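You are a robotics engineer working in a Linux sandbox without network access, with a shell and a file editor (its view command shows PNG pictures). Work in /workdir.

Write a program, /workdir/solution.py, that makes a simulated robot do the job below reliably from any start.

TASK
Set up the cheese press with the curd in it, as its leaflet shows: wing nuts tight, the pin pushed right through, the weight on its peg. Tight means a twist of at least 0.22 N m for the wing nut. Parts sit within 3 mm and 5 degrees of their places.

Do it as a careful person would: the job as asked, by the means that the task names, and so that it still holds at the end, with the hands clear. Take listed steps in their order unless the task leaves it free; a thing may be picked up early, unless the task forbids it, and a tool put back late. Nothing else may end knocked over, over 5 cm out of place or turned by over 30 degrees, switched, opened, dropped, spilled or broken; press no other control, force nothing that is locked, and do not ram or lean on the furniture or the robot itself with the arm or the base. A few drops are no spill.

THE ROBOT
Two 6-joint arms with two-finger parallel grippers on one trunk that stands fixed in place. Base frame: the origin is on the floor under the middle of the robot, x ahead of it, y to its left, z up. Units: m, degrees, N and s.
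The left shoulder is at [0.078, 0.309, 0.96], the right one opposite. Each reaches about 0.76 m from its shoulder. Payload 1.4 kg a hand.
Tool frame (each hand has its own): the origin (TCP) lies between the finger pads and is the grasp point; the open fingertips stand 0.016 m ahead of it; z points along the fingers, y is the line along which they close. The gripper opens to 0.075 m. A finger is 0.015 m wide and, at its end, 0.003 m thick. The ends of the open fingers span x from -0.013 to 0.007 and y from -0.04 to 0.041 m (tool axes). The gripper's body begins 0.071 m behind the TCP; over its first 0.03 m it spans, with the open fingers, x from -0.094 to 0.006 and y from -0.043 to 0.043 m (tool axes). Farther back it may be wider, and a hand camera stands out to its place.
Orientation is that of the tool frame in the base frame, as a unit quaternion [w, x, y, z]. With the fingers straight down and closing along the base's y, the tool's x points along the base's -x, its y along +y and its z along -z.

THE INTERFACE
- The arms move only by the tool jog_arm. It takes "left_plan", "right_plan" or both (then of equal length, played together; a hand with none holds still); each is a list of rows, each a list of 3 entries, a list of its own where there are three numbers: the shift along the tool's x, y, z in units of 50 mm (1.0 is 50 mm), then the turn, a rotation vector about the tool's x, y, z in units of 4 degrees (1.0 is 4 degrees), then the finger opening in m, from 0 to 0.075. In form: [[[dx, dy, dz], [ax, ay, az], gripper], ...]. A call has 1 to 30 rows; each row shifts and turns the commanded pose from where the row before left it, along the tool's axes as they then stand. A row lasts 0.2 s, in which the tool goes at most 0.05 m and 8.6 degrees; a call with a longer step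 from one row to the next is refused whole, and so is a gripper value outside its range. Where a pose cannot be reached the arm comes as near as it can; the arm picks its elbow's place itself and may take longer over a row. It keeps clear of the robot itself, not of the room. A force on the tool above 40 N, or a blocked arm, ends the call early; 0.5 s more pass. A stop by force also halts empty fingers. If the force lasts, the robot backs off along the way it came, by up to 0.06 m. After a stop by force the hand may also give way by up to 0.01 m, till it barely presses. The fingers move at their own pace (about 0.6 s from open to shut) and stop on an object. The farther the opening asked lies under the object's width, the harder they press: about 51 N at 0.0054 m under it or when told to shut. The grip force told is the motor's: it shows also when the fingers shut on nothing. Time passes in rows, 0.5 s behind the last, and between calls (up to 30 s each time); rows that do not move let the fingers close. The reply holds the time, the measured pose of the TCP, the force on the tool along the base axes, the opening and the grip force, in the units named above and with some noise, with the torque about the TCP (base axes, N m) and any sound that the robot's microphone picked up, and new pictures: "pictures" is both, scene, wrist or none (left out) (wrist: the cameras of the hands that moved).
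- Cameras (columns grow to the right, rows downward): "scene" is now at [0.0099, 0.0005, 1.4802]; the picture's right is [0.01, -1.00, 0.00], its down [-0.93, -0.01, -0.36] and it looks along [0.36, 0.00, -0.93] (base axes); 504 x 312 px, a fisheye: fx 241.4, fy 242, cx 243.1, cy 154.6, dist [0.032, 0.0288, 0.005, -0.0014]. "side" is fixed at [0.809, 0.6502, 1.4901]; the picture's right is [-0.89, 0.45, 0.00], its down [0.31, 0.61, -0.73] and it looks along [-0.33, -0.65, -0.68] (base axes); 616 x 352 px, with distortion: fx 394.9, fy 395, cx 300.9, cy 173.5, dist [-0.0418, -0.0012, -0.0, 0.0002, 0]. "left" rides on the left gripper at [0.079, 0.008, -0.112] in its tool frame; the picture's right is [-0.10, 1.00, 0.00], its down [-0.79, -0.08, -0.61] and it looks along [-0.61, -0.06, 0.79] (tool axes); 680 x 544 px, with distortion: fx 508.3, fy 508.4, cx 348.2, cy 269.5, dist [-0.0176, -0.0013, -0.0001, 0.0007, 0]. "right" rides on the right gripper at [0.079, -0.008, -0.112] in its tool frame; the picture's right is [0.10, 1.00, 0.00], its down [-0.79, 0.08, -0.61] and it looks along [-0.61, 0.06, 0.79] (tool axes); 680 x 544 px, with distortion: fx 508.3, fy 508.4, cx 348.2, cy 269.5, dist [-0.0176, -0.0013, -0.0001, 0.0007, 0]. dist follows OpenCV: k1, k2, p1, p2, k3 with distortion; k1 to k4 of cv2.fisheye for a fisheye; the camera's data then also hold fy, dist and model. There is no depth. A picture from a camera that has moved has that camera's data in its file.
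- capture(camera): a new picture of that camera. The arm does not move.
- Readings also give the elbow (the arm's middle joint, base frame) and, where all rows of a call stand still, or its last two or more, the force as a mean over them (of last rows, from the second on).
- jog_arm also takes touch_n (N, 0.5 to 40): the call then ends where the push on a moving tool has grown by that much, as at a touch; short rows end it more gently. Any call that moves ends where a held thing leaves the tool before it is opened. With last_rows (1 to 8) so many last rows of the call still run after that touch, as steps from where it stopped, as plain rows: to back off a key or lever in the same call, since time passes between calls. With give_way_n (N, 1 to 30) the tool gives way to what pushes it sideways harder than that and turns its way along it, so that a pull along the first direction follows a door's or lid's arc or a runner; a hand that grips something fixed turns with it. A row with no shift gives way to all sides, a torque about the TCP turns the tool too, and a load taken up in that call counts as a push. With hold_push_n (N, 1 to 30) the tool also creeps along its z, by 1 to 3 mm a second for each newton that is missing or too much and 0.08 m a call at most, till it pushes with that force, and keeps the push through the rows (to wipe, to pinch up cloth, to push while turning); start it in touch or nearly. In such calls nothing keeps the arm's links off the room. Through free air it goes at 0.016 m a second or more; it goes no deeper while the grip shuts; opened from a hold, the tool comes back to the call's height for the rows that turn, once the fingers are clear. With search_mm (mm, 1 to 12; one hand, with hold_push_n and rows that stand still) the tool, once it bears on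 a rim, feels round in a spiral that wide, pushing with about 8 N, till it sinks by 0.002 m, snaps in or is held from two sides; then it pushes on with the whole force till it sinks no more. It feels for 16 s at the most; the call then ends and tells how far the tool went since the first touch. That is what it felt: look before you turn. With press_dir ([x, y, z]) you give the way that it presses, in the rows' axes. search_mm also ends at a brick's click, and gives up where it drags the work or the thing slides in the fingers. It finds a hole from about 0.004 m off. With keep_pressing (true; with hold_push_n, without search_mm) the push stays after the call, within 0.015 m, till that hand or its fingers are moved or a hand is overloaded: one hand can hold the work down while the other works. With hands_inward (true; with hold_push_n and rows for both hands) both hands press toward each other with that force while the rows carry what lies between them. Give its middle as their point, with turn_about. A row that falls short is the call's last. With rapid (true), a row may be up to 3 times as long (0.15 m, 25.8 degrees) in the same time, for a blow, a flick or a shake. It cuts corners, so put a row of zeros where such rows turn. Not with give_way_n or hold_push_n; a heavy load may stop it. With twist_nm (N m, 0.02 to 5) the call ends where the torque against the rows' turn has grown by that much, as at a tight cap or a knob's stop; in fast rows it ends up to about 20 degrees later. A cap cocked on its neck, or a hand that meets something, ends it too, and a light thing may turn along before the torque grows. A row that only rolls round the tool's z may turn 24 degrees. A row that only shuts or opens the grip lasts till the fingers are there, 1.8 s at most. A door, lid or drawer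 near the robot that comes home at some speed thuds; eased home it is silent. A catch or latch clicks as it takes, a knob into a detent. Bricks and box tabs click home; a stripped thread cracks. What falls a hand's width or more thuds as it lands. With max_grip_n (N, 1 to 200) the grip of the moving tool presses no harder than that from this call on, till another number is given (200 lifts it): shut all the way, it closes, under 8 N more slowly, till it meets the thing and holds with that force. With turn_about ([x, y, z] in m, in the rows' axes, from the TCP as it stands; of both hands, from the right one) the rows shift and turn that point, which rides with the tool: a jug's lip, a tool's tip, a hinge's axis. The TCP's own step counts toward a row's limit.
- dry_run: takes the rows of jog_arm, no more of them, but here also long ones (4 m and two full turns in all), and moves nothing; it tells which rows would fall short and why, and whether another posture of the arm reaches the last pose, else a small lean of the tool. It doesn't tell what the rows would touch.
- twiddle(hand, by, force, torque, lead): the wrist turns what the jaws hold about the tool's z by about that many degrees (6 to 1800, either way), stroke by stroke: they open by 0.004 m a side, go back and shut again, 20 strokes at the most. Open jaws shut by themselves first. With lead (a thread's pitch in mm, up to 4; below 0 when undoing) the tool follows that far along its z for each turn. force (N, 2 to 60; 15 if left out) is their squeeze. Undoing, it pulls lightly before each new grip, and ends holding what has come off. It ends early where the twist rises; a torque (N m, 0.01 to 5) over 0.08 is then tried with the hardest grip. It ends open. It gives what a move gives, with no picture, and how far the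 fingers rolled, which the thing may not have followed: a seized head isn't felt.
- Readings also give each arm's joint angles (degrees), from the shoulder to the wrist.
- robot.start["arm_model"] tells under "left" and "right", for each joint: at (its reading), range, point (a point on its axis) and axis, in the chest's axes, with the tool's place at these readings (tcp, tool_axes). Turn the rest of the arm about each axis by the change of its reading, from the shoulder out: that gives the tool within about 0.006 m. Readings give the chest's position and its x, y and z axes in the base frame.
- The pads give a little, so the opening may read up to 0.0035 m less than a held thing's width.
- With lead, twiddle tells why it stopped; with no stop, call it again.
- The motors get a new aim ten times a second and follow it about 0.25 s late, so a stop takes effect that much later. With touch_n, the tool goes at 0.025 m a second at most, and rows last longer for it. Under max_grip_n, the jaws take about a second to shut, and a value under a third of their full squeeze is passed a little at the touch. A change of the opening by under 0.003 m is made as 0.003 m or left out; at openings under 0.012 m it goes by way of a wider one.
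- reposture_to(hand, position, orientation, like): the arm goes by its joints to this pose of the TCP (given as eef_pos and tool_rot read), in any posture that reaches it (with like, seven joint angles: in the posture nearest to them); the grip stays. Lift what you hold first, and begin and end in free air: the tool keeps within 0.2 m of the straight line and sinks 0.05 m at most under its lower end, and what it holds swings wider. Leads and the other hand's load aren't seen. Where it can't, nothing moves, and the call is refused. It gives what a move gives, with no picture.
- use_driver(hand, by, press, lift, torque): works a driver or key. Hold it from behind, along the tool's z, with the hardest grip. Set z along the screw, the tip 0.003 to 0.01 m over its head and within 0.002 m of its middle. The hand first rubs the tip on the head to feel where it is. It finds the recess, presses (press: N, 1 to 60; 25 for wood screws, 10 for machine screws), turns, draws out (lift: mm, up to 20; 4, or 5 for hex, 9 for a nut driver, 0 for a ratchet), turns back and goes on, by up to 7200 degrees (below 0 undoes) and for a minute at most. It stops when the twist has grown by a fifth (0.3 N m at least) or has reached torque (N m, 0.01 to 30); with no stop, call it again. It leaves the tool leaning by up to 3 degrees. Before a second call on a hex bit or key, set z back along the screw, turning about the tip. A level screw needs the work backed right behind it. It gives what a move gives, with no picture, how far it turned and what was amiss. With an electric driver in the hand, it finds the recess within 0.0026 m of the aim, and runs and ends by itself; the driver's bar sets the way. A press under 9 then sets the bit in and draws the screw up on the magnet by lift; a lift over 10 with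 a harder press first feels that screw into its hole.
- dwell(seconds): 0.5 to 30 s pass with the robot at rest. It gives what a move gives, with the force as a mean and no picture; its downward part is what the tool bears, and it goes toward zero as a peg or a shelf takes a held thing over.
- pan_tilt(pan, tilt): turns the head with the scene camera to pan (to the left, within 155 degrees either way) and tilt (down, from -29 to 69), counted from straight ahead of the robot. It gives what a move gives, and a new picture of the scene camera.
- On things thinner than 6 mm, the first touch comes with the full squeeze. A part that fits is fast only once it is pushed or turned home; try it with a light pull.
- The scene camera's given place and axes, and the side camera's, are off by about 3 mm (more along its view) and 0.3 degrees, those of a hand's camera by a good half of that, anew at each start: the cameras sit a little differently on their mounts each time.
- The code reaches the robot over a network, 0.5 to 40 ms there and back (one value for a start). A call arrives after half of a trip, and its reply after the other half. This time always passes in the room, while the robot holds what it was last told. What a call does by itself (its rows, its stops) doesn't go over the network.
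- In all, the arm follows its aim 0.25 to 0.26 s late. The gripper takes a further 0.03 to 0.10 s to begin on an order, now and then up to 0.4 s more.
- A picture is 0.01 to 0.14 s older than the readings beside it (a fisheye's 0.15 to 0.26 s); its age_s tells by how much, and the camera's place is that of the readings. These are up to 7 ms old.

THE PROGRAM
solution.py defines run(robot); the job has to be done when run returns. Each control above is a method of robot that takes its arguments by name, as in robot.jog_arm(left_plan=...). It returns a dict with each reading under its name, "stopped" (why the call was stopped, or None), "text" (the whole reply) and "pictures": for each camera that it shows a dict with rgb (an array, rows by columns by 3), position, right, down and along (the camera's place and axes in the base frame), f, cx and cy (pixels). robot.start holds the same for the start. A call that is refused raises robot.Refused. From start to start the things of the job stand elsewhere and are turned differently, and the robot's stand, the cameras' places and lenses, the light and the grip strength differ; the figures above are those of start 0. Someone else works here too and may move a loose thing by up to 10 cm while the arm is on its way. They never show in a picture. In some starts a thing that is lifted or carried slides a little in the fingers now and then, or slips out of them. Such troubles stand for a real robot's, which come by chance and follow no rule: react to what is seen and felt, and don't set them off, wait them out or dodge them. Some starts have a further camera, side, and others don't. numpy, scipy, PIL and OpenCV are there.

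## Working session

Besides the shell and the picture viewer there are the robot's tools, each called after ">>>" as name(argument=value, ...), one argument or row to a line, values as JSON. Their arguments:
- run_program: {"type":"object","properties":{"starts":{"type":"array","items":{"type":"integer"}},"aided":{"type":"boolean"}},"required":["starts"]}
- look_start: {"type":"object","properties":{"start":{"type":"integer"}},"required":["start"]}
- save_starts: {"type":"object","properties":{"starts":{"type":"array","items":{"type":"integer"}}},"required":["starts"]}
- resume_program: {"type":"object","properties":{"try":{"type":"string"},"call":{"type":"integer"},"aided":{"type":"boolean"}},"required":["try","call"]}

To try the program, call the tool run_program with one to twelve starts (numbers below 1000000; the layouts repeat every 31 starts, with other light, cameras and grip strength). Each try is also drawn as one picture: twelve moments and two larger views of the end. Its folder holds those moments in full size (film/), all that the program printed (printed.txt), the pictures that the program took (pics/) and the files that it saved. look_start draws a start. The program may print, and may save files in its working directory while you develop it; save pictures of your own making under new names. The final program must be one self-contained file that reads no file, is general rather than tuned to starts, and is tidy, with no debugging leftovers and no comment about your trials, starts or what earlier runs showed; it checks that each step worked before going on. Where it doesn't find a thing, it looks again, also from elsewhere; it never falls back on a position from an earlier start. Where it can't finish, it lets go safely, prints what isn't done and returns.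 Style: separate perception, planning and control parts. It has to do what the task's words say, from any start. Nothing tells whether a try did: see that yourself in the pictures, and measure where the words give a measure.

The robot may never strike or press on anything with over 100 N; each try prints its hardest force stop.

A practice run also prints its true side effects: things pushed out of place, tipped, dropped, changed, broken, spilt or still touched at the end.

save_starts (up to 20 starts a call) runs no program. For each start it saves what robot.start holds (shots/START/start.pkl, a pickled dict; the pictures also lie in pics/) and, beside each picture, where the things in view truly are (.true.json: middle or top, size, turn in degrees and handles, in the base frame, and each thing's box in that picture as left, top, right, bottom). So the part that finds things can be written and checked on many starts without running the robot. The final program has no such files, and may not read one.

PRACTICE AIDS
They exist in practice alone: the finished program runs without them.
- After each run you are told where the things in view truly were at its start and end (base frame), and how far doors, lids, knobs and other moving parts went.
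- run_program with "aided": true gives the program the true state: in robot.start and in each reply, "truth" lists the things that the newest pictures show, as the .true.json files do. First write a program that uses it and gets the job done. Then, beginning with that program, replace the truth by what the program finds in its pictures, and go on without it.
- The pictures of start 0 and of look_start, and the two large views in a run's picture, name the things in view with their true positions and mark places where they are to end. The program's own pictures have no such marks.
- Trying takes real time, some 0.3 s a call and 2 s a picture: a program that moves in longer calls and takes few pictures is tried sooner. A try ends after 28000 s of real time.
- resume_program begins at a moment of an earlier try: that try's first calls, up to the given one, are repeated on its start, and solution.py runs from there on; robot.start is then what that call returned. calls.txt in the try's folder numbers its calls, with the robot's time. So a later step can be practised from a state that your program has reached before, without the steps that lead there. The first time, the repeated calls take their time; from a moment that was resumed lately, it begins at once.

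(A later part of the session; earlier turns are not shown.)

```bash
cd /workdir && export OMP_NUM_THREADS=1 OPENBLAS_NUM_THREADS=1; cat > tmp/n3.py <<'E'
import sys; sys.path[:0] = ['/workdir/dev', '/workdir/tmp']
from hlib import *
for run, ns in (('056_start88', (1, 4, 5, 7, 10, 11, 12, 15, 16)), ('055_start88', (108, 114, 119, 124, 129, 135, 140, 145, 150, 155, 160, 165))):
    for n in ns:
        sc, views, free, seen, reaches = undump(f'/workdir/runs/{run}/v{n:03d}.pkl'); t = free[-1]; P = t.pose(views[-1].postures)
        print(run, n, t.kind, t.parent if isinstance(t.parent, str) else '', 'up in part', (np.arcsin(P[2, :3]) / DEG).round().tolist())
E
python tmp/n3.py; W=170 ./lg 055_start88 1200 1700 'stroke|stops|catch|anchor' | head -60; cat dev/hv.py | head -30
```

```text
056_start88 1 nut  up in part [14.0, -76.0, 0.0]
056_start88 4 nut right up in part [-17.0, 73.0, -1.0]
056_start88 5 nut right up in part [4.0, 85.0, 2.0]
056_start88 7 nut  up in part [14.0, -76.0, 0.0]
056_start88 10 nut right up in part [8.0, -81.0, 3.0]
056_start88 11 nut right up in part [2.0, -87.0, -2.0]
056_start88 12 nut  up in part [-14.0, -76.0, -0.0]
056_start88 15 nut left up in part [-22.0, -68.0, -1.0]
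056_start88 16 nut left up in part [-4.0, -86.0, -2.0]
055_start88 108 nut  up in part [-16.0, -74.0, 1.0]
055_start88 114 nut  up in part [13.0, -77.0, 1.0]
055_start88 119 nut  up in part [-22.0, -68.0, 1.0]
055_start88 124 nut  up in part [-17.0, -73.0, -0.0]
055_start88 129 nut  up in part [22.0, -68.0, 1.0]
055_start88 135 nut  up in part [-20.0, -70.0, -0.0]
055_start88 140 nut  up in part [-17.0, -73.0, -1.0]
055_start88 145 nut  up in part [-14.0, -76.0, -1.0]
055_start88 150 nut left up in part [2.0, -88.0, 1.0]
055_start88 155 nut left up in part [-0.0, -88.0, -2.0]
055_start88 160 nut  up in part [-1.0, 0.0, 89.0]
055_start88 165 nut left up in part [-1.0, -0.0, 89.0]
1235 reach True miss [-1.2 -0.3 1.]
1238 grip left gap 12.9 force 24.1
1244 v144 nut fit 0.56 moved [-1. -0.7 0.9]
1258 inspect nut True at [362.8 362.6 748.5] yaw 21.8 tilt 90.0
1258 plan nut left pinch 4 cost 29.6 tilt 15 -> stage
1299 reach True miss [0.3 -0.5 -0.6]
1302 grip left gap 13.3 force 23.5
1310 v150 nut fit 0.66 moved [0. 0.4 -0.9]
1325 inspect nut True at [446.6 100.3 758.7] yaw 67.7 tilt 89.7
1325 plan nut left pinch 4 cost 32.5 tilt 17 -> stage
1366 reach True miss [-0.8 0. -0.6]
1369 grip left gap 12.5 force 18.5
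1377 v155 nut fit 0.60 moved [1.2 -0.3 0.1]
1389 inspect nut True at [424.5 93.2 758.6] yaw -27.1 tilt 89.7
1389 plan nut left pinch 4 cost 38.6 tilt 2 -> stage
1427 reach True miss [-0.9 -0.6 0.5]
1434 grip left gap 12.9 force 17.8
1442 !! While tightening the nut: the nut is not in the hand as it should be <install>fetch>pick>.
1453 inspect base True at [389.6 -166.3 817.4] yaw -82.4 tilt 0.0
1464 inspect nut True at [411.9 71.1 759.] yaw 175.6 tilt 0.0
1464 plan nut left pinch 5 cost 4.2 tilt 15
1476 reach True miss [-0.9 0.1 0.3]
1478 grip left gap 16.0 force 21.4
1488 v165 nut fit 0.57/0.60 lift 26.1/12 aside [-0.3 2.6 0.] tilt 0.7 inhand [1.8 -0.3 1.][-1.2 -1.5 -0.3] base [-0.9 0.1 -0.1]
1497 v166 nut fit 0.56/0.50 lift 26.0/12 aside [-0.3 2.4 0.] tilt 0.3 inhand [1.8 -0.3 0.9][-1.1 -1. -0.5] base [-1.6 0.4 -0.]
1497 cross v166 nut fit 0.56/0.50 angle 55 from [-0.3 2.4 26.] to [-0.3 2.4 26.] tool [-0.1 -0.2 0.]
1503 v167 nut fit 0.53/0.40 lift 17.7/12 aside [-0.3 2.5 0.] tilt 2.0 inhand [1.6 -0.3 1.3][-1.1 -1.4 -0.8] base [-1.4 0.9 -0.]
1508 v168 nut fit 0.54/0.47 lift 20.0/12 aside [-0.5 -0.6 0.] tilt 1.3 inhand [1.7 -0.2 1.][-0.9 -1.2 -0.9] base [-1.5 0.8 0.]
1515 scrub
1515 v169 nut fit 0.54/0.22 lift 7.0/12 aside [0.8 0.8 0.] tilt 1.2 inhand [1.9 -0.3 1.][-1.1 -2.3 -1.2] base [-1.1 1. -0.]
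1522 v170 nut fit 0.58/0.28 lift 0.1/12 aside [0.7 0.2 0.] tilt 1.3 inhand [2.2 -0.4 1.1][-1.6 -3.3 -3.1] base [-1.1 0.5 -0.1]
1528 confirm nut True fit 0.56 local [-123.6 0. 143.]
1528 turn right pinch 3 cost 11.3 tilt 15 angle 166
1544 reach True miss [0.8 1.7 -0.8]
1548 grip right gap 16.0 force 16.6
1553 wind False read 0.1 q6 85.0
1553 v176 nut fit 0.56 moved [0.7 -0.1 0.3]
1558 screw False angle 166 gap 6.69
1558 turn right pinch 1 cost 6.0 tilt 15 angle 121
1569 reach True miss [-1.2 0.7 0.]
1573 grip right gap 35.7 force 16.7
1577 wind False read 0.12 q6 91.9
1577 v182 nut fit 0.66 moved [1.3 -1.2 0.5]
1581 screw False angle 121 gap 5.81
1581 turn right pinch 2 cost 5.0 tilt 15 angle 81
1592 reach True miss [1.1 -0.3 -0.3]
1598 grip right gap 16.0 force 16.1
1601 wind False read 0.13 q6 82.0
1601 v187 nut fit 0.49 moved [1.4 -0.3 -0.]
1605 screw False angle 81 gap 5.52
1605 turn right pinch 3 cost 11.3 tilt 15 angle 161
1619 reach True miss [0.5 0.5 0.7]
1623 grip right gap 16.0 force 16.5
1628 wind False read 0.1 q6 86.6
1628 v191 nut fit 0.56 moved [1.2 0.2 0.]
1633 screw False angle 161 gap 5.29
1633 turn right pinch 1 cost 6.0 tilt 15 angle 121
1644 reach True miss [0.6 0.3 -0.1]
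1648 grip right gap 35.7 force 16.4
1652 wind False read 0.1 q6 92.9
"""viewer of logged fits:  hv.py RUN n[:half_mm] ...   (n = v-number; 'w' for half -> whole picture)"""
import sys; sys.path.insert(0,'/workdir/dev')
from hlib import *
import hlib, viz
def rundir(r): return sorted(glob.glob(f'/workdir/runs/{r}*'))[-1]
def get(r,n): return undump(f'{rundir(r)}/v{int(n):03d}.pkl')
if __name__=='__main__':
    ims=[]; size=int(os.environ.get('S',400))
    for a in sys.argv[1:]:
        if '_start' in a: run=a; continue
        n,_,half=a.partition(':'); sc,views,free,seen,_r=get(run,n); t=free[-1]
        for v in views:
            c=t.middle(v.postures)
            if os.environ.get('AT'): c=carry(t.pose(v.postures),np.array(eval(os.environ['AT']))*MM)
            ims.append(viz.overlay(v,seen or sc.things,sc.things,None if half=='w' else c,float(half)*MM if half not in('','w') else t.shape.reach*1.4+0.01,size,label=f'{n} {v.camera.parent}',dots=not os.environ.get('RAW'),hand=bool(os.environ.get('HAND'))))
    viz.sheet(ims,min(len(ims),int(os.environ.get('N',4))))
```

```bash
cd /workdir && export OMP_NUM_THREADS=1 OPENBLAS_NUM_THREADS=1; python - <<'E'
import sys; sys.path.insert(0,'dev')
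from ed import *
sub('52', '''NUT_ON_RIM = turn(X * 30 * DEG, -Y * 8.45 * MM)
''', '''NUT_ON_RIM = shift(Z * 4 * MM) @ turn(X * 35 * DEG, -Y * 8.45 * MM)
''')
sub('52', '''    + [Pinch((0, 0, 13), X, 37, bite, 9 - bite, exact=False) for bite in (5, 3.5)]
    + [Pinch((0, 0, 5.5), Z, 11, 5, 3, 6, exact=False),
''', '''    + [Pinch((0, 0, 13), X, 37, 5, 4, exact=False), Pinch((0, 0, 5.5), Z, 11, 3.5, 3, 6, exact=False),
''')
E
./build.sh dev/harness.py dev/x_nut.py
cat > tmp/n1.py <<'E'
import sys; sys.path[:0] = ['/workdir/dev', '/workdir/tmp']
from hlib import *
job, _, _ = undump('/workdir/runs/055_start88/ck_706.2_10bridge.pkl'); sc = job.scene; sc.failed_takes = []; post = job.hands.parked(); seat = seats()[7]
goal = goal_of(seat, sc.all(seat.host)[0].pose())
t = min(sc.all('nut'), key=lambda t: t.pose()[2, 2]); P0 = t.pose()
for at, yaw in (((.4257, -.3693, .7487), 0), ((.4525, -.5041, .7585), -48), ((.3739, .0826, .7585), -62), ((.5264, .1761, .7585), -24)):
    t.assume(P0, FREE); m = t.middle(); t.assume(shift(np.array(at) - m) @ turn(Z * yaw * DEG, m) @ P0, FREE); P = t.pose()
    M = Mover(sc, post, t); st = M.staging(goal); take, = M.takes(P[None], st)
    print(at, 'nut z', P[:3, 2].round(2).tolist(), 'stage costs', st.costs.min().round(1), 'cost', take.cost, take.hand, take.pinch and PINCHES['nut'].index(take.pinch))
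    p = PINCHES['nut'][4]; rows = p.clear_of(SHAPES['nut'])
    for h in HANDS:
        c = pick_costs(Space(sc, h, post, [t], sc.things), P @ M.turns, p.takes[rows], p.opening)
        pl = M.placing(h, p, st, rows); out = []
        for r, k in np.argwhere(c < np.inf):
            T = P @ M.turns[k] @ p.takes[rows[r]]
            out.append(f'{k}:{np.arcsin(T[2,0]) / DEG:.0f} {c[r, k]:.0f}+{pl[r]:.0f}')
        print('  ', h, *out, sep=' | ')
E
python tmp/n1.py; cat tmp/dry56.txt | grep -E '^---|!!'
```

```text
(0.4257, -0.3693, 0.7487) nut z [-0.15, 0.99, -0.03] stage costs 6.2 cost 22.457559786841514 right 4
   | left
   | right | 0:-15 2+inf | 1:-45 8+27 | 1:-30 4+25 | 1:-15 2+21 | 0:-45 8+inf | 0:-30 4+inf
(0.4525, -0.5041, 0.7585) nut z [0.63, 0.77, -0.03] stage costs 6.2 cost 23.143622264787492 right 4
   | left
   | right | 0:-15 2+inf | 1:-45 9+28 | 1:-30 5+25 | 1:-15 2+21 | 0:-45 9+inf | 0:-30 5+inf
(0.3739, 0.0826, 0.7585) nut z [0.8, 0.6, -0.03] stage costs 6.2 cost 23.910741443457223 left 4
   | left | 0:-15 2+inf | 1:-45 9+28 | 1:-30 5+26 | 1:-15 2+22 | 0:-45 9+inf | 0:-30 5+inf
   | right | 0:0 6+inf | 0:-15 3+inf | 1:0 6+25 | 1:-15 3+28 | 0:-15 8+inf | 0:30 4+inf | 1:-15 8+21 | 1:30 4+inf
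(0.5264, 0.1761, 0.7585) nut z [0.27, 0.96, -0.03] stage costs 6.2 cost 23.59981788142524 left 4
   | left | 0:-15 2+inf | 1:-45 12+28 | 1:-30 7+25 | 1:-15 2+22 | 0:-45 12+inf | 0:-30 7+inf
   | right
--- 30: t 2806 cpu 59 done 13
--- 5: t 1836 cpu 56 done 13
--- 9: t 2353 cpu 64 done 13
```

```bash
cd /workdir; ps aux | grep dry.py | head -3; tail -5 tmp/dry56.txt
```

```text
agent    13265  0.0  0.0   4320  2656 ?        S    11:57   0:00 grep dry.py
  File "/workdir/tmp/sv.py", line 14, in load
    start,log,moves=pickle.load(open(f'/workdir/runs/{"010" if s in STARTS else "013"}_start{s}/survey.pkl','rb'))
                                ~~~~^^^^^^^^^^^^^^^^^^^^^^^^^^^^^^^^^^^^^^^^^^^^^^^^^^^^^^^^^^^^^^^^^^^^^^^^^^^^^
FileNotFoundError: [Errno 2] No such file or directory: '/workdir/runs/013_start13/survey.pkl'
```

>>> resume_program(
  try="055_start88",
  call=440,
)

```text
start 88: the program ran to its end; ended at 850 s after 73 calls; force stops 0; side effects: none; picture: runs/057_start88/film.png
truly, at the start (base frame, m): cheese press base middle [0.432, -0.168, 0.817], turned -100.0 degrees; whey dish middle [0.602, 0.262, 0.759], turned -99.0 degrees; cheese mould middle [0.558, 0.112, 0.776], turned 84.0 degrees; cheese curd middle [0.489, 0.245, 0.77], turned 2.0 degrees; round follower middle [0.412, 0.058, 0.763], turned 151.0 degrees; press pillar middle [0.438, 0.131, 0.796], turned -101.0 degrees; press pillar middle [0.308, 0.217, 0.796], turned 172.0 degrees; press bridge middle [0.5, -0.509, 0.78], turned -77.0 degrees; press plunger middle [0.387, 0.245, 0.779], turned -84.0 degrees; press lever middle [0.61, -0.365, 0.767], turned 84.0 degrees; pivot pin middle [0.396, -0.556, 0.758], turned 11.0 degrees; iron weight middle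 [0.37, -0.638, 0.764], turned -177.0 degrees; wing nut middle [0.423, -0.371, 0.748], turned -171.0 degrees; wing nut middle [0.41, -0.471, 0.759], turned 87.0 degrees; curd board middle [0.444, 0.165, 0.753], turned -99.0 degrees; lever board middle [0.465, -0.516, 0.745], turned -77.0 degrees
truly, at the end (base frame, m): cheese press base middle [0.388, -0.167, 0.817], turned -83.0 degrees; whey dish middle [0.382, -0.133, 0.777], turned -156.0 degrees; cheese mould middle [0.382, -0.133, 0.798], turned 92.0 degrees; round follower middle [0.382, -0.134, 0.828], turned 174.0 degrees; press pillar middle [0.372, -0.045, 0.814], turned -158.0 degrees; press pillar middle [0.395, -0.219, 0.814], turned 111.0 degrees; press bridge middle [0.383, -0.132, 0.89], turned -83.0 degrees; press plunger middle [0.387, 0.245, 0.779], turned -84.0 degrees; press lever middle [0.61, -0.365, 0.767], turned 84.0 degrees; pivot pin middle [0.396, -0.556, 0.758], turned 11.0 degrees; iron weight middle [0.37, -0.638, 0.764], turned -177.0 degrees; wing nut middle [0.372, -0.045, 0.892], turned 160.0 degrees; wing nut middle [0.41, -0.471, 0.759], turned 87.0 degrees; curd board middle [0.444, 0.165, 0.753], turned -99.0 degrees
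resume /workdir/runs/055_start88/ck_706.2_10bridge.pkl 706.2 off 0.3 mm
END 0
```

```bash
cd /workdir; W=170 ./lg 057_start88 706 1200 | head -30; ls tmp/j | grep survey | sed 's/.*start//' | sort -n | tr '\n' ' '; grep -c . tmp/dry56.txt; grep -B22 -- '--- 30' tmp/dry56.txt | cut -c1-100
```

```text
718 inspect nut True at [425.7 -369.3 748.7] yaw 9.4 tilt 89.8
718 plan nut right pinch 4 cost 23.3 tilt 14 -> stage
742 v1 catch nut 0.71 moved [-0.6 -0.9 0.1]
744 v2 catch nut 0.65 moved [-0.2 0.4 -0.2]
747 v3 catch nut 0.65 moved [-0.1 -0.3 0.1]
750 v4 catch nut 0.65 moved [2.4 1.5 -0.9]
750 reach True miss [1.1 0.5 -0.9]
753 grip right gap 10.6 force 28.2
755 v5 catch nut 0.57 moved [-1.8 -2.5 -1.7]
761 v6 nut fit 0.57 moved [-1. -0.7 1.8]
779 inspect nut True at [364.6 -483.2 759.5] yaw 113.2 tilt 0.2
779 plan nut right pinch 0 cost 2.8 tilt 0
783 v7 catch nut 0.70 moved [-0.4 -0.3 0.1]
787 v8 catch nut 0.69 moved [0. 0. 0.1]
789 v9 catch nut 0.68 moved [0.4 0. -0.4]
789 reach True miss [0.3 -0.5 0.4]
792 grip right gap 16.0 force 21.4
794 v10 catch nut 0.59 moved [1.3 -2.4 -0.5]
799 v11 catch nut 0.66 moved [0.5 -0.1 -0.9]
805 v12 nut fit 0.52/0.66 lift 28.2/12 aside [-0.2 1.7 0.] tilt 0.6 inhand [-0.7 0.3 0.7][-0. 0.4 -0.1] base [-1.5 -0.2 -0.2]
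812 v13 nut fit 0.44/0.63 lift 28.1/12 aside [0. 1.7 0.] tilt 0.3 inhand [-0.7 0.3 0.7][0.3 0.1 -0.] base [-0.9 -0.2 0.]
812 cross v13 nut fit 0.44/0.63 angle 74 from [0. 1.7 28.1] to [0.1 1.8 28.] tool [0.8 -0.4 0.4]
817 v14 nut fit 0.49/0.62 lift 18.2/12 aside [1.4 3. 0.] tilt 2.3 inhand [-0.8 0.3 0.8][0.1 0.3 -0.1] base [-0.1 -0.4 0.]
821 v15 nut fit 0.51/0.62 lift 19.5/12 aside [-0.9 -1.3 0.] tilt 1.0 inhand [-0.7 0.3 0.7][0.1 0.2 -0.1] base [0.2 -0.4 -0.]
825 v16 nut fit 0.48/0.63 lift 19.0/12 aside [0.3 -0.1 0.] tilt 1.5 inhand [-0.8 0.3 0.9][0.2 0.2 -0.] base [0. -0.1 -0.]
832 scrub
832 v17 nut fit 0.49/0.59 lift 9.9/12 aside [1.1 1.6 0.] tilt 0.6 inhand [-1.4 0.3 1.4][0.3 1. -0.1] base [0.8 -0.9 -0.]
837 v18 nut fit 0.54/0.58 lift 5.9/12 aside [0.8 1.1 0.] tilt 1.5 inhand [-1.3 0.3 1.][-0.3 1.9 -0.1] base [0.6 0.3 0.1]
843 v19 nut fit 0.43/0.60 lift -0.1/12 aside [0.9 0.7 0.] tilt 1.6 inhand [-0.8 0.4 0.9][0.9 0.8 -2.4] base [0.7 0.6 0.2]
850 confirm nut True fit 0.53 local [-123.4 0.3 143.1]
0 1 2 3 4 5 6 7 8 9 11 12 14 15 16 18 19 20 21 26 27 28 29 30 63
drag left rod 52 way [-36.54  16.27   0.  ] cost 7.3 z 60 from [430.79 -45.26] 100.3 to [398.6  -28.
plan dish left pinch 1 cost 8.0 tilt 15
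plan mould left pinch 0 cost 1.4 tilt 30
plan curd left pinch 0 cost 4.5 tilt 30
plan follower left pinch 0 cost 1.6 tilt 8
plan pillar left pinch 0 cost 3.9 tilt 30
plan pillar left pinch 0 cost 1.2 tilt 30
plan bridge right pinch 8 cost 2.3 tilt 15
plan nut right pinch 6 cost 10.5 tilt 31
plan nut right pinch 6 cost 4.5 tilt 15
plan plunger left pinch 0 cost 1.0 tilt 30
plan lever right pinch 16 cost 11.4 tilt 31 -> stage
plan lever right pinch 1 cost 3.2 tilt 15
plan pin right pinch 3 cost 16.1 tilt 0 -> stage
plan pin right pinch 2 cost 7.4 tilt 15
plan weight right pinch 0 cost 2.7 tilt 29
--- 30: t 2806 cpu 59 done 13
```

```bash
cd /workdir && ./build.sh dev/harness.py dev/x_run.py && cp -r src tmp/src_058 && df -h /workdir | tail -1
```

```text
/dev/vda        252G   24G   58G  30% /
```

>>> run_program(
  starts=[92,98,102,106,110,142,112,115,120,122],
)

```text
start 92: the program ran to its end; ended at 2919 s after 1602 calls; force stops 0; side effects: none; picture: runs/058_start92/film.png
truly, at the start (base frame, m): cheese press base middle [0.429, -0.045, 0.817], turned 100.0 degrees; whey dish middle [0.64, 0.397, 0.759], turned -119.0 degrees; cheese mould middle [0.603, 0.134, 0.773], turned 148.0 degrees; cheese curd middle [0.494, 0.324, 0.77], turned -104.0 degrees; round follower middle [0.436, 0.421, 0.76], turned -112.0 degrees; press pillar middle [0.464, 0.109, 0.781], turned -177.0 degrees; press pillar middle [0.635, 0.276, 0.796], turned -177.0 degrees; press bridge middle [0.534, -0.483, 0.78], turned 85.0 degrees; press plunger middle [0.351, 0.421, 0.769], turned -141.0 degrees; press lever middle [0.639, -0.371, 0.769], turned -100.0 degrees; pivot pin middle [0.336, -0.333, 0.758], turned -60.0 degrees; iron weight middle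 [0.413, -0.402, 0.764], turned 72.0 degrees; wing nut middle [0.501, -0.324, 0.759], turned -82.0 degrees; curd board middle [0.495, 0.28, 0.753], turned -90.0 degrees; lever board middle [0.483, -0.399, 0.745], turned -88.0 degrees
truly, at the end (base frame, m): cheese press base middle [0.393, -0.034, 0.817], turned 110.0 degrees; whey dish middle [0.406, -0.069, 0.777], turned -163.0 degrees; cheese mould middle [0.405, -0.069, 0.798], turned -179.0 degrees; cheese curd middle [0.405, -0.068, 0.795], turned -144.0 degrees; round follower middle [0.405, -0.069, 0.828], turned 31.0 degrees; press pillar middle [0.376, 0.015, 0.814], turned 35.0 degrees; press pillar middle [0.435, -0.151, 0.814], turned 154.0 degrees; press bridge middle [0.405, -0.068, 0.89], turned 109.0 degrees; press plunger middle [0.406, -0.068, 0.87], turned 116.0 degrees; press lever middle [0.381, -0.003, 0.915], turned 110.0 degrees; pivot pin middle [0.423, -0.098, 0.91], turned 109.0 degrees; iron weight middle [0.348, 0.089, 0.928], turned 138.0 degrees; wing nut middle [0.434, -0.15, 0.885], turned 77.0 degrees; wing nut middle [0.375, 0.015, 0.885], turned 138.0 degrees; lever board middle [0.483, -0.399, 0.745], turned -88.0 degrees; curd board middle [0.495, 0.28, 0.753], turned -90.0 degrees
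END 17 of 17 mishaps 0

start 98: the program ran to its end; ended at 2849 s after 1444 calls; force stops 0; side effects: none; picture: runs/058_start98/film.png
truly, at the start (base frame, m): cheese press base middle [0.505, -0.026, 0.817], turned -123.0 degrees; whey dish middle [0.668, 0.343, 0.759], turned -70.0 degrees; cheese mould middle [0.578, 0.194, 0.776], turned 78.0 degrees; cheese curd middle [0.491, 0.39, 0.77], turned -85.0 degrees; round follower middle [0.458, 0.283, 0.763], turned 81.0 degrees; press pillar middle [0.421, 0.355, 0.796], turned -148.0 degrees; press pillar middle [0.332, 0.361, 0.786], turned -129.0 degrees; press bridge middle [0.536, -0.38, 0.78], turned -92.0 degrees; press plunger middle [0.35, 0.263, 0.779], turned -159.0 degrees; press lever middle [0.601, -0.406, 0.769], turned 90.0 degrees; pivot pin middle [0.394, -0.317, 0.758], turned 123.0 degrees; iron weight middle [0.343, -0.43, 0.764], turned 99.0 degrees; wing nut middle [0.46, -0.287, 0.759], turned -92.0 degrees; wing nut middle [0.462, -0.42, 0.759], turned -89.0 degrees; curd board middle [0.501, 0.305, 0.753], turned -95.0 degrees
truly, at the end (base frame, m): cheese press base middle [0.416, -0.025, 0.817], turned -93.0 degrees; whey dish middle [0.417, 0.011, 0.777], turned -119.0 degrees; cheese mould middle [0.418, 0.012, 0.798], turned 44.0 degrees; cheese curd middle [0.422, 0.013, 0.795], turned -159.0 degrees; round follower middle [0.419, 0.012, 0.828], turned 16.0 degrees; press pillar middle [0.424, 0.098, 0.814], turned 162.0 degrees; press pillar middle [0.412, -0.078, 0.814], turned 116.0 degrees; press bridge middle [0.418, 0.01, 0.89], turned -94.0 degrees; press plunger middle [0.418, 0.01, 0.87], turned 120.0 degrees; press lever middle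 [0.413, -0.058, 0.915], turned -94.0 degrees; pivot pin middle [0.413, 0.045, 0.91], turned -93.0 degrees; iron weight middle [0.406, -0.156, 0.928], turned 154.0 degrees; wing nut middle [0.423, 0.097, 0.885], turned 133.0 degrees; wing nut middle [0.412, -0.078, 0.885], turned -64.0 degrees; lever board middle [0.502, -0.378, 0.745], turned -92.0 degrees; curd board middle [0.501, 0.305, 0.753], turned -95.0 degrees
END 17 of 17 mishaps 1

start 102: the program ran to its end; ended at 3152 s after 1620 calls; force stops 0; side effects: none; picture: runs/058_start102/film.png
truly, at the start (base frame, m): cheese press base middle [0.582, -0.101, 0.817], turned 6.0 degrees; whey dish middle [0.692, 0.351, 0.759], turned -62.0 degrees; cheese mould middle [0.621, 0.19, 0.776], turned -91.0 degrees; cheese curd middle [0.519, 0.21, 0.77], turned 16.0 degrees; round follower middle [0.403, 0.251, 0.763], turned -143.0 degrees; press pillar middle [0.51, 0.103, 0.796], turned -88.0 degrees; press pillar middle [0.414, 0.423, 0.753], turned 180.0 degrees; press bridge middle [0.557, -0.524, 0.78], turned -114.0 degrees; press plunger middle [0.404, 0.09, 0.769], turned 93.0 degrees; press lever middle [0.687, -0.352, 0.769], turned -107.0 degrees; pivot pin middle [0.365, -0.374, 0.748], turned -177.0 degrees; iron weight middle [0.436, -0.505, 0.761], turned -9.0 degrees; wing nut middle [0.533, -0.258, 0.759], turned 169.0 degrees; wing nut middle [0.537, -0.386, 0.759], turned 84.0 degrees; lever board middle [0.554, -0.393, 0.745], turned -107.0 degrees; curd board middle [0.545, 0.23, 0.753], turned -90.0 degrees
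truly, at the end (base frame, m): cheese press base middle [0.473, -0.106, 0.817], turned -26.0 degrees; whey dish middle [0.443, -0.092, 0.777], turned -89.0 degrees; cheese mould middle [0.443, -0.093, 0.798], turned -133.0 degrees; cheese curd middle [0.445, -0.095, 0.795], turned 20.0 degrees; round follower middle [0.443, -0.092, 0.828], turned -19.0 degrees; press pillar middle [0.362, -0.053, 0.814], turned -112.0 degrees; press pillar middle [0.521, -0.13, 0.814], turned -100.0 degrees; press bridge middle [0.442, -0.091, 0.89], turned -26.0 degrees; press plunger middle [0.441, -0.09, 0.87], turned 145.0 degrees; press lever middle [0.504, -0.121, 0.915], turned -26.0 degrees; pivot pin middle [0.407, -0.082, 0.91], turned 154.0 degrees; iron weight middle [0.591, -0.163, 0.928], turned 84.0 degrees; wing nut middle [0.362, -0.053, 0.885], turned -175.0 degrees; wing nut middle [0.52, -0.129, 0.885], turned -143.0 degrees; lever board middle [0.554, -0.393, 0.745], turned -107.0 degrees; curd board middle [0.545, 0.23, 0.753], turned -90.0 degrees
END 17 of 17 mishaps 0

start 106: the program ran to its end; ended at 3117 s after 1568 calls; force stops 0; side effects: none; picture: runs/058_start106/film.png
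truly, at the start (base frame, m): cheese press base middle [0.53, -0.017, 0.817], turned 5.0 degrees; whey dish middle [0.496, 0.405, 0.759], turned -64.0 degrees; cheese mould middle [0.6, 0.295, 0.776], turned 81.0 degrees; cheese curd middle [0.413, 0.357, 0.77], turned -67.0 degrees; round follower middle [0.482, 0.244, 0.763], turned -26.0 degrees; press pillar middle [0.396, 0.41, 0.796], turned -2.0 degrees; press pillar middle [0.326, 0.25, 0.796], turned -133.0 degrees; press bridge middle [0.493, -0.312, 0.78], turned -107.0 degrees; press plunger middle [0.295, 0.344, 0.779], turned -114.0 degrees; press lever middle [0.553, -0.407, 0.769], turned -129.0 degrees; pivot pin middle [0.358, -0.233, 0.758], turned -62.0 degrees; iron weight middle [0.328, -0.302, 0.764], turned 125.0 degrees; wing nut middle [0.444, -0.168, 0.759], turned 158.0 degrees; wing nut middle [0.443, -0.296, 0.759], turned -142.0 degrees; lever board middle [0.46, -0.302, 0.745], turned -107.0 degrees; curd board middle [0.464, 0.302, 0.753], turned -67.0 degrees
truly, at the end (base frame, m): cheese press base middle [0.396, -0.044, 0.817], turned -13.0 degrees; whey dish middle [0.361, -0.037, 0.777], turned 99.0 degrees; cheese mould middle [0.361, -0.037, 0.798], turned 38.0 degrees; cheese curd middle [0.361, -0.037, 0.795], turned 161.0 degrees; round follower middle [0.361, -0.037, 0.828], turned 22.0 degrees; press pillar middle [0.448, -0.056, 0.814], turned -45.0 degrees; press pillar middle [0.276, -0.017, 0.814], turned -172.0 degrees; press bridge middle [0.361, -0.036, 0.89], turned -13.0 degrees; press plunger middle [0.361, -0.036, 0.87], turned 178.0 degrees; press lever middle [0.428, -0.051, 0.915], turned -13.0 degrees; pivot pin middle [0.326, -0.035, 0.91], turned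 -13.0 degrees; iron weight middle [0.523, -0.073, 0.928], turned 97.0 degrees; wing nut middle [0.276, -0.017, 0.885], turned -142.0 degrees; wing nut middle [0.447, -0.055, 0.885], turned -163.0 degrees; lever board middle [0.46, -0.302, 0.745], turned -107.0 degrees; curd board middle [0.464, 0.302, 0.753], turned -67.0 degrees
END 17 of 17 mishaps 0

start 110: the program ran to its end; ended at 3225 s after 1711 calls; force stops 0; side effects: none; picture: runs/058_start110/film.png
truly, at the start (base frame, m): cheese press base middle [0.457, 0.008, 0.817], turned -9.0 degrees; whey dish middle [0.596, 0.38, 0.759], turned -73.0 degrees; cheese mould middle [0.557, 0.19, 0.776], turned 9.0 degrees; cheese curd middle [0.457, 0.35, 0.77], turned 59.0 degrees; round follower middle [0.309, 0.428, 0.76], turned 4.0 degrees; press pillar middle [0.433, 0.199, 0.796], turned 9.0 degrees; press pillar middle [0.54, 0.259, 0.796], turned 10.0 degrees; press bridge middle [0.486, -0.334, 0.78], turned -85.0 degrees; press plunger middle [0.441, 0.149, 0.769], turned 70.0 degrees; press lever middle [0.586, -0.386, 0.769], turned 67.0 degrees; pivot pin middle [0.292, -0.318, 0.758], turned 2.0 degrees; iron weight middle [0.336, -0.495, 0.76], turned 143.0 degrees; wing nut middle [0.381, -0.22, 0.759], turned 85.0 degrees; wing nut middle [0.393, -0.344, 0.759], turned 163.0 degrees; curd board middle [0.455, 0.292, 0.753], turned -87.0 degrees; lever board middle [0.452, -0.337, 0.745], turned -85.0 degrees
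truly, at the end (base frame, m): cheese press base middle [0.404, -0.061, 0.817], turned -25.0 degrees; whey dish middle [0.372, -0.046, 0.777], turned -83.0 degrees; cheese mould middle [0.372, -0.047, 0.798], turned -45.0 degrees; cheese curd middle [0.373, -0.05, 0.795], turned 19.0 degrees; round follower middle [0.372, -0.047, 0.828], turned 172.0 degrees; press pillar middle [0.293, -0.01, 0.814], turned -49.0 degrees; press pillar middle [0.452, -0.084, 0.814], turned -41.0 degrees; press bridge middle [0.373, -0.046, 0.89], turned -25.0 degrees; press plunger middle [0.373, -0.046, 0.87], turned 56.0 degrees; press lever middle [0.435, -0.076, 0.915], turned -25.0 degrees; pivot pin middle [0.338, -0.038, 0.91], turned -24.0 degrees; iron weight middle [0.523, -0.117, 0.928], turned -137.0 degrees; wing nut middle [0.292, -0.01, 0.885], turned -58.0 degrees; wing nut middle [0.452, -0.084, 0.885], turned -58.0 degrees; lever board middle [0.452, -0.337, 0.745], turned -85.0 degrees; curd board middle [0.455, 0.292, 0.753], turned -87.0 degrees
END 17 of 17 mishaps 1

start 142: the program ran to its end; ended at 2977 s after 1585 calls; force stops 1, the hardest at 40 N; side effects: none; picture: runs/058_start142/film.png
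truly, at the start (base frame, m): cheese press base middle [0.542, -0.213, 0.817], turned 18.0 degrees; whey dish middle [0.592, 0.168, 0.759], turned -2.0 degrees; cheese mould middle [0.588, 0.028, 0.776], turned 3.0 degrees; cheese curd middle [0.44, 0.224, 0.77], turned -81.0 degrees; round follower middle [0.319, 0.213, 0.759], turned -84.0 degrees; press pillar middle [0.494, -0.013, 0.786], turned 144.0 degrees; press pillar middle [0.419, -0.014, 0.786], turned 25.0 degrees; press bridge middle [0.537, -0.524, 0.78], turned -96.0 degrees; press plunger middle [0.493, 0.041, 0.779], turned 93.0 degrees; press lever middle [0.643, -0.597, 0.769], turned 100.0 degrees; pivot pin middle [0.408, -0.484, 0.758], turned 108.0 degrees; iron weight middle [0.385, -0.631, 0.764], turned -117.0 degrees; wing nut middle [0.473, -0.376, 0.752], turned 103.0 degrees; wing nut middle [0.44, -0.545, 0.759], turned 12.0 degrees; lever board middle [0.503, -0.521, 0.745], turned -96.0 degrees; curd board middle [0.495, 0.13, 0.753], turned -90.0 degrees
truly, at the end (base frame, m): cheese press base middle [0.44, -0.218, 0.817], turned 47.0 degrees; whey dish middle [0.414, -0.243, 0.777], turned 108.0 degrees; cheese mould middle [0.414, -0.243, 0.798], turned -87.0 degrees; cheese curd middle [0.416, -0.244, 0.795], turned -116.0 degrees; round follower middle [0.414, -0.244, 0.828], turned 68.0 degrees; press pillar middle [0.476, -0.18, 0.814], turned 119.0 degrees; press pillar middle [0.356, -0.308, 0.814], turned -16.0 degrees; press bridge middle [0.415, -0.244, 0.89], turned 46.0 degrees; press plunger middle [0.416, -0.245, 0.87], turned -12.0 degrees; press lever middle [0.462, -0.194, 0.915], turned 47.0 degrees; pivot pin middle [0.396, -0.274, 0.91], turned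 46.0 degrees; iron weight middle [0.529, -0.123, 0.928], turned -55.0 degrees; wing nut middle [0.355, -0.308, 0.885], turned 28.0 degrees; wing nut middle [0.476, -0.18, 0.885], turned -75.0 degrees; lever board middle [0.503, -0.521, 0.745], turned -96.0 degrees; curd board middle [0.495, 0.13, 0.753], turned -90.0 degrees
END 17 of 17 mishaps 0

start 112: the program ran to its end; ended at 3559 s after 1941 calls; force stops 1, the hardest at 40 N; side effects: none; picture: runs/058_start112/film.png
truly, at the start (base frame, m): cheese press base middle [0.476, 0.069, 0.817], turned -151.0 degrees; whey dish middle [0.349, 0.475, 0.759], turned -96.0 degrees; cheese mould middle [0.662, 0.472, 0.773], turned -85.0 degrees; cheese curd middle [0.454, 0.526, 0.767], turned -108.0 degrees; round follower middle [0.532, 0.367, 0.763], turned 8.0 degrees; press pillar middle [0.398, 0.198, 0.753], turned 179.0 degrees; press pillar middle [0.33, 0.362, 0.796], turned 147.0 degrees; press bridge middle [0.564, -0.258, 0.78], turned -89.0 degrees; press plunger middle [0.398, 0.306, 0.779], turned 168.0 degrees; press lever middle [0.669, -0.343, 0.769], turned -118.0 degrees; pivot pin middle [0.43, -0.242, 0.758], turned -175.0 degrees; iron weight middle [0.395, -0.388, 0.764], turned -113.0 degrees; wing nut middle [0.477, -0.187, 0.759], turned 7.0 degrees; wing nut middle [0.495, -0.224, 0.759], turned -179.0 degrees; curd board middle [0.486, 0.385, 0.753], turned -91.0 degrees; lever board middle [0.529, -0.259, 0.745], turned -89.0 degrees
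truly, at the end (base frame, m): cheese press base middle [0.432, 0.064, 0.817], turned -129.0 degrees; whey dish middle [0.455, 0.093, 0.777], turned 147.0 degrees; cheese mould middle [0.454, 0.093, 0.798], turned -123.0 degrees; cheese curd middle [0.455, 0.093, 0.795], turned 164.0 degrees; round follower middle [0.454, 0.093, 0.828], turned -1.0 degrees; press pillar middle [0.51, 0.16, 0.814], turned 51.0 degrees; press pillar middle [0.4, 0.022, 0.814], turned 96.0 degrees; press bridge middle [0.454, 0.092, 0.89], turned -129.0 degrees; press plunger middle [0.454, 0.092, 0.87], turned 159.0 degrees; press lever middle [0.412, 0.037, 0.915], turned -129.0 degrees; pivot pin middle [0.471, 0.123, 0.91], turned -129.0 degrees; iron weight middle [0.351, -0.038, 0.928], turned -63.0 degrees; wing nut middle [0.509, 0.16, 0.885], turned -26.0 degrees; wing nut middle [0.399, 0.022, 0.885], turned -162.0 degrees; curd board middle [0.486, 0.385, 0.753], turned -91.0 degrees; lever board middle [0.529, -0.259, 0.745], turned -89.0 degrees
END 17 of 17 mishaps 2

start 115: the program ran to its end; ended at 3005 s after 1544 calls; force stops 0; side effects: none; picture: runs/058_start115/film.png
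truly, at the start (base frame, m): cheese press base middle [0.52, 0.017, 0.817], turned -5.0 degrees; whey dish middle [0.6, 0.388, 0.759], turned 177.0 degrees; cheese mould middle [0.664, 0.218, 0.773], turned 140.0 degrees; cheese curd middle [0.402, 0.31, 0.77], turned 131.0 degrees; round follower middle [0.329, 0.165, 0.763], turned 39.0 degrees; press pillar middle [0.469, 0.222, 0.796], turned 147.0 degrees; press pillar middle [0.382, 0.386, 0.796], turned -146.0 degrees; press bridge middle [0.504, -0.467, 0.78], turned -94.0 degrees; press plunger middle [0.524, 0.371, 0.779], turned 6.0 degrees; press lever middle [0.634, -0.256, 0.769], turned -93.0 degrees; pivot pin middle [0.329, -0.346, 0.748], turned 148.0 degrees; iron weight middle [0.4, -0.458, 0.764], turned -4.0 degrees; wing nut middle [0.455, -0.276, 0.759], turned 79.0 degrees; wing nut middle [0.55, -0.31, 0.759], turned -166.0 degrees; lever board middle [0.512, -0.347, 0.745], turned -90.0 degrees; curd board middle [0.491, 0.276, 0.753], turned -92.0 degrees
truly, at the end (base frame, m): cheese press base middle [0.436, -0.14, 0.817], turned 2.0 degrees; whey dish middle [0.401, -0.143, 0.777], turned 120.0 degrees; cheese mould middle [0.4, -0.143, 0.798], turned 97.0 degrees; cheese curd middle [0.399, -0.142, 0.795], turned 28.0 degrees; round follower middle [0.4, -0.143, 0.828], turned -138.0 degrees; press pillar middle [0.313, -0.145, 0.814], turned 106.0 degrees; press pillar middle [0.489, -0.139, 0.814], turned 124.0 degrees; press bridge middle [0.4, -0.142, 0.89], turned 2.0 degrees; press plunger middle [0.4, -0.141, 0.87], turned -98.0 degrees; press lever middle [0.469, -0.14, 0.915], turned 2.0 degrees; pivot pin middle [0.366, -0.15, 0.91], turned 2.0 degrees; iron weight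 middle [0.566, -0.136, 0.928], turned 40.0 degrees; wing nut middle [0.313, -0.145, 0.885], turned 44.0 degrees; wing nut middle [0.489, -0.138, 0.885], turned 176.0 degrees; lever board middle [0.512, -0.347, 0.745], turned -90.0 degrees; curd board middle [0.491, 0.276, 0.753], turned -92.0 degrees
END 17 of 17 mishaps 0

start 120: the program ran to its end; ended at 3066 s after 1529 calls; force stops 0; side effects: none; picture: runs/058_start120/film.png
truly, at the start (base frame, m): cheese press base middle [0.52, -0.155, 0.817], turned -158.0 degrees; whey dish middle [0.605, 0.214, 0.759], turned -7.0 degrees; cheese mould middle [0.599, 0.068, 0.776], turned 126.0 degrees; cheese curd middle [0.452, 0.357, 0.765], turned 171.0 degrees; round follower middle [0.421, 0.209, 0.763], turned 107.0 degrees; press pillar middle [0.502, 0.162, 0.796], turned 123.0 degrees; press pillar middle [0.293, 0.275, 0.786], turned 176.0 degrees; press bridge middle [0.478, -0.399, 0.78], turned -90.0 degrees; press plunger middle [0.399, 0.051, 0.749], turned 9.0 degrees; press lever middle [0.617, -0.502, 0.767], turned -127.0 degrees; pivot pin middle [0.34, -0.381, 0.758], turned 136.0 degrees; iron weight middle [0.313, -0.479, 0.764], turned -39.0 degrees; wing nut middle [0.418, -0.342, 0.759], turned 153.0 degrees; wing nut middle [0.421, -0.459, 0.759], turned 114.0 degrees; curd board middle [0.463, 0.206, 0.753], turned -95.0 degrees; lever board middle [0.442, -0.44, 0.745], turned -90.0 degrees
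truly, at the end (base frame, m): cheese press base middle [0.383, -0.141, 0.817], turned -129.0 degrees; whey dish middle [0.405, -0.114, 0.777], turned -75.0 degrees; cheese mould middle [0.403, -0.114, 0.798], turned 58.0 degrees; cheese curd middle [0.402, -0.113, 0.795], turned 58.0 degrees; round follower middle [0.404, -0.113, 0.828], turned -142.0 degrees; press pillar middle [0.46, -0.044, 0.814], turned 98.0 degrees; press pillar middle [0.35, -0.182, 0.814], turned 153.0 degrees; press bridge middle [0.405, -0.113, 0.89], turned -129.0 degrees; press plunger middle [0.405, -0.113, 0.87], turned 161.0 degrees; press lever middle [0.362, -0.167, 0.915], turned -129.0 degrees; pivot pin middle [0.422, -0.082, 0.91], turned -129.0 degrees; iron weight middle [0.301, -0.242, 0.928], turned 11.0 degrees; wing nut middle [0.46, -0.045, 0.885], turned 171.0 degrees; wing nut middle [0.35, -0.182, 0.885], turned -130.0 degrees; lever board middle [0.442, -0.44, 0.745], turned -90.0 degrees; curd board middle [0.463, 0.206, 0.753], turned -95.0 degrees
END 17 of 17 mishaps 0

start 122: the program ran to its end; ended at 2466 s after 1244 calls; force stops 0; side effects: none; picture: runs/058_start122/film.png
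truly, at the start (base frame, m): cheese press base middle [0.509, -0.081, 0.817], turned -154.0 degrees; whey dish middle [0.678, 0.372, 0.757], turned -4.0 degrees; cheese mould middle [0.602, 0.136, 0.776], turned -128.0 degrees; cheese curd middle [0.54, 0.23, 0.77], turned 95.0 degrees; round follower middle [0.504, 0.116, 0.763], turned 111.0 degrees; press pillar middle [0.689, 0.106, 0.796], turned -127.0 degrees; press pillar middle [0.396, 0.427, 0.753], turned -1.0 degrees; press bridge middle [0.597, -0.459, 0.78], turned 96.0 degrees; press plunger middle [0.482, 0.395, 0.749], turned 173.0 degrees; press lever middle [0.729, -0.277, 0.764], turned 84.0 degrees; pivot pin middle [0.391, -0.316, 0.753], turned -124.0 degrees; iron weight middle [0.461, -0.47, 0.764], turned -90.0 degrees; wing nut middle [0.504, -0.258, 0.752], turned -107.0 degrees; wing nut middle [0.506, -0.381, 0.759], turned -90.0 degrees; lever board middle [0.551, -0.399, 0.745], turned -90.0 degrees; curd board middle [0.545, 0.23, 0.753], turned -90.0 degrees
truly, at the end (base frame, m): cheese press base middle [0.398, -0.068, 0.817], turned -91.0 degrees; whey dish middle [0.398, -0.033, 0.777], turned 38.0 degrees; cheese mould middle [0.399, -0.034, 0.798], turned -159.0 degrees; cheese curd middle [0.4, -0.037, 0.795], turned 65.0 degrees; round follower middle [0.399, -0.034, 0.828], turned -127.0 degrees; press pillar middle [0.4, 0.055, 0.814], turned -139.0 degrees; press pillar middle [0.398, -0.12, 0.814], turned 119.0 degrees; press bridge middle [0.398, -0.033, 0.89], turned -91.0 degrees; press plunger middle [0.399, -0.033, 0.87], turned 46.0 degrees; press lever middle [0.753, -0.28, 0.747], turned 85.0 degrees; pivot pin middle [0.391, -0.316, 0.753], turned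 -125.0 degrees; iron weight middle [0.461, -0.47, 0.764], turned -90.0 degrees; wing nut middle [0.399, 0.055, 0.885], turned 112.0 degrees; wing nut middle [0.397, -0.121, 0.885], turned 110.0 degrees; lever board middle [0.551, -0.399, 0.745], turned -90.0 degrees; curd board middle [0.545, 0.23, 0.753], turned -90.0 degrees
END 13 of 17 mishaps 3
```

```bash
cd /workdir; for s in 92 98 102 106 110 142 112 115 120 122; do echo "== $s"; grep -E '!!|NOTE|STOP' runs/058_start$s/log.txt | grep -v "torque" | tr -s ' ' | cut -c1-190 | head -8; grep -B2 'confirm curd' runs/058_start$s/log.txt | tr -s ' ' | cut -c1-150 | tail -2; grep 'plan curd' runs/058_start$s/log.txt | tail -1; done
```

```text
== 92
1894 NOTE jog_arm stopped in row 13 (right hand): the held thing left the tool [0.06, -0.1, 0.01]
417 v58 curd fit 0.46/0.46 lift 31.2/49 aside [ 0.1 -0.1 0. ] tilt 0.2 inhand [ 2.7 0.4 -0.1][-0.4 2.5 -0.6] base [-0.4 0.3 0.4]
423 confirm curd True fit 0.66 local [ 0.1 -0.2 2.4]
335 plan curd left pinch 0 cost 4.5 tilt 30
== 98
110 NOTE jog_arm stopped in row 15 (left hand): the held thing left the tool
622 !! While fitting the pillar: the pillar is not in the hand as it should be <fetch>pick>.
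432 v50 catch curd 0.72 moved [ 1.3 2.3 -0.7]
432 confirm curd True fit 0.52 local [-2.3 -1.6 3. ]
381 plan curd left pinch 0 cost 7.9 tilt 32
== 102
526 v69 curd fit 0.50/0.29 lift 28.6/49 aside [ 0.7 -0.8 0. ] tilt 1.4 inhand [ 2.4 -0.4 -0.5][-1.2 2.3 -1.8] base [ 0.1 -0.8 0.1]
531 confirm curd True fit 0.57 local [-4.1 -0.5 2.2]
471 plan curd left pinch 0 cost 4.8 tilt 30
== 106
455 v60 curd fit 0.51/0.35 lift 29.7/49 aside [-0.2 0.1 0. ] tilt 0.6 inhand [-0.5 -0.2 -1.8][0.1 1.3 0.7] base [ 0.3 -2.6 -0. ]
461 confirm curd True fit 0.61 local [-0.2 0.1 2.5]
391 plan curd left pinch 0 cost 6.4 tilt 32
== 110
119 NOTE jog_arm stopped in row 13 (right hand): the held thing left the tool
2420 !! While fitting the lever: the lever does not go into its place <insert>.
440 v60 curd fit 0.44/0.38 lift 27.6/49 aside [-1. -0.3 0. ] tilt 2.2 inhand [ 1.2 -0.2 -0.1][-1.5 1.9 -1.6] base [ 0.6 -0.8 0. ]
445 confirm curd True fit 0.66 local [-4.2 -1.2 2.7]
378 plan curd left pinch 0 cost 4.6 tilt 30
== 142
1366 NOTE jog_arm stopped in row 9 (right hand): the force on the tool passed its limit at 40 N (the readings are from after the stop) [0.14, 0.2, -0.43]
471 v63 curd fit 0.50/0.48 lift 27.7/49 aside [-1.2 -0.9 0. ] tilt 0.7 inhand [0.6 0.3 0.8][ 0.7 -1.7 0.6] base [-0.3 -2.7 -0.4]
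476 confirm curd True fit 0.67 local [-1.4 -0.6 2.5]
419 plan curd right pinch 1 cost 9.2 tilt 45
== 112
194 NOTE jog_arm stopped in row 5 (left hand): the force on the tool passed its limit at 40 N (the readings are from after the stop)
201 !! While bringing the base within reach: a move was stopped: stopped in row 5 (left hand): the force on the tool passed its limit at 40 N (the readings are from after the stop); the comm
265 NOTE jog_arm stopped in row 13 (left hand): the held thing left the tool
1215 !! While tightening the nut: the nut does not go into its place <install>insert>.
486 v54 curd fit 0.44/0.45 lift 28.9/49 aside [ 0.5 -0.2 0. ] tilt 0.7 inhand [-0.9 0.1 0.7][0.8 1.7 2. ] base [ 0.4 -1.5 -0.2]
492 confirm curd True fit 0.66 local [ 0.8 -0.3 2.6]
433 plan curd left pinch 0 cost 4.3 tilt 14
== 115
408 v44 curd fit 0.58/0.31 lift 30.6/49 aside [ 0.5 -0. 0. ] tilt 0.8 inhand [ 0.1 -0.2 -0.3][-0.4 1.3 -0.2] base [-1.4 -0.6 0.3]
414 confirm curd True fit 0.65 local [0.4 1.3 2.5]
365 plan curd left pinch 0 cost 6.7 tilt 30
== 120
366 v44 curd fit 0.45/0.40 lift 29.8/49 aside [0.4 0.8 0. ] tilt 1.8 inhand [-0. -0.2 -0.2][-0.5 0.3 -0. ] base [0.6 0.2 0.2]
373 confirm curd True fit 0.45 local [-1.6 -0.2 2.4]
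315 plan curd left pinch 0 cost 4.4 tilt 15
== 122
249 NOTE jog_arm stopped in row 15 (right hand): the held thing left the tool
323 NOTE jog_arm stopped in row 10 (left hand): the held thing left the tool
2349 !! While fitting the lever: the right arm does not reach <fetch>pick>reach_for>stroke>reaching>.
2372 !! While fitting the lever: no hand can take the lever <fetch>plan>.
2422 !! While fitting the lever: no hand can take the lever <fetch>plan>.
608 v72 curd fit 0.56/0.32 lift 27.1/49 aside [-1.5 0.9 0. ] tilt 2.3 inhand [3.9 0.2 0.4][0.6 1.5 0.5] base [ 0.5 -0.4 0.2]
614 confirm curd True fit 0.70 local [-2.5 1.7 2.7]
567 plan curd left pinch 0 cost 4.6 tilt 31
```

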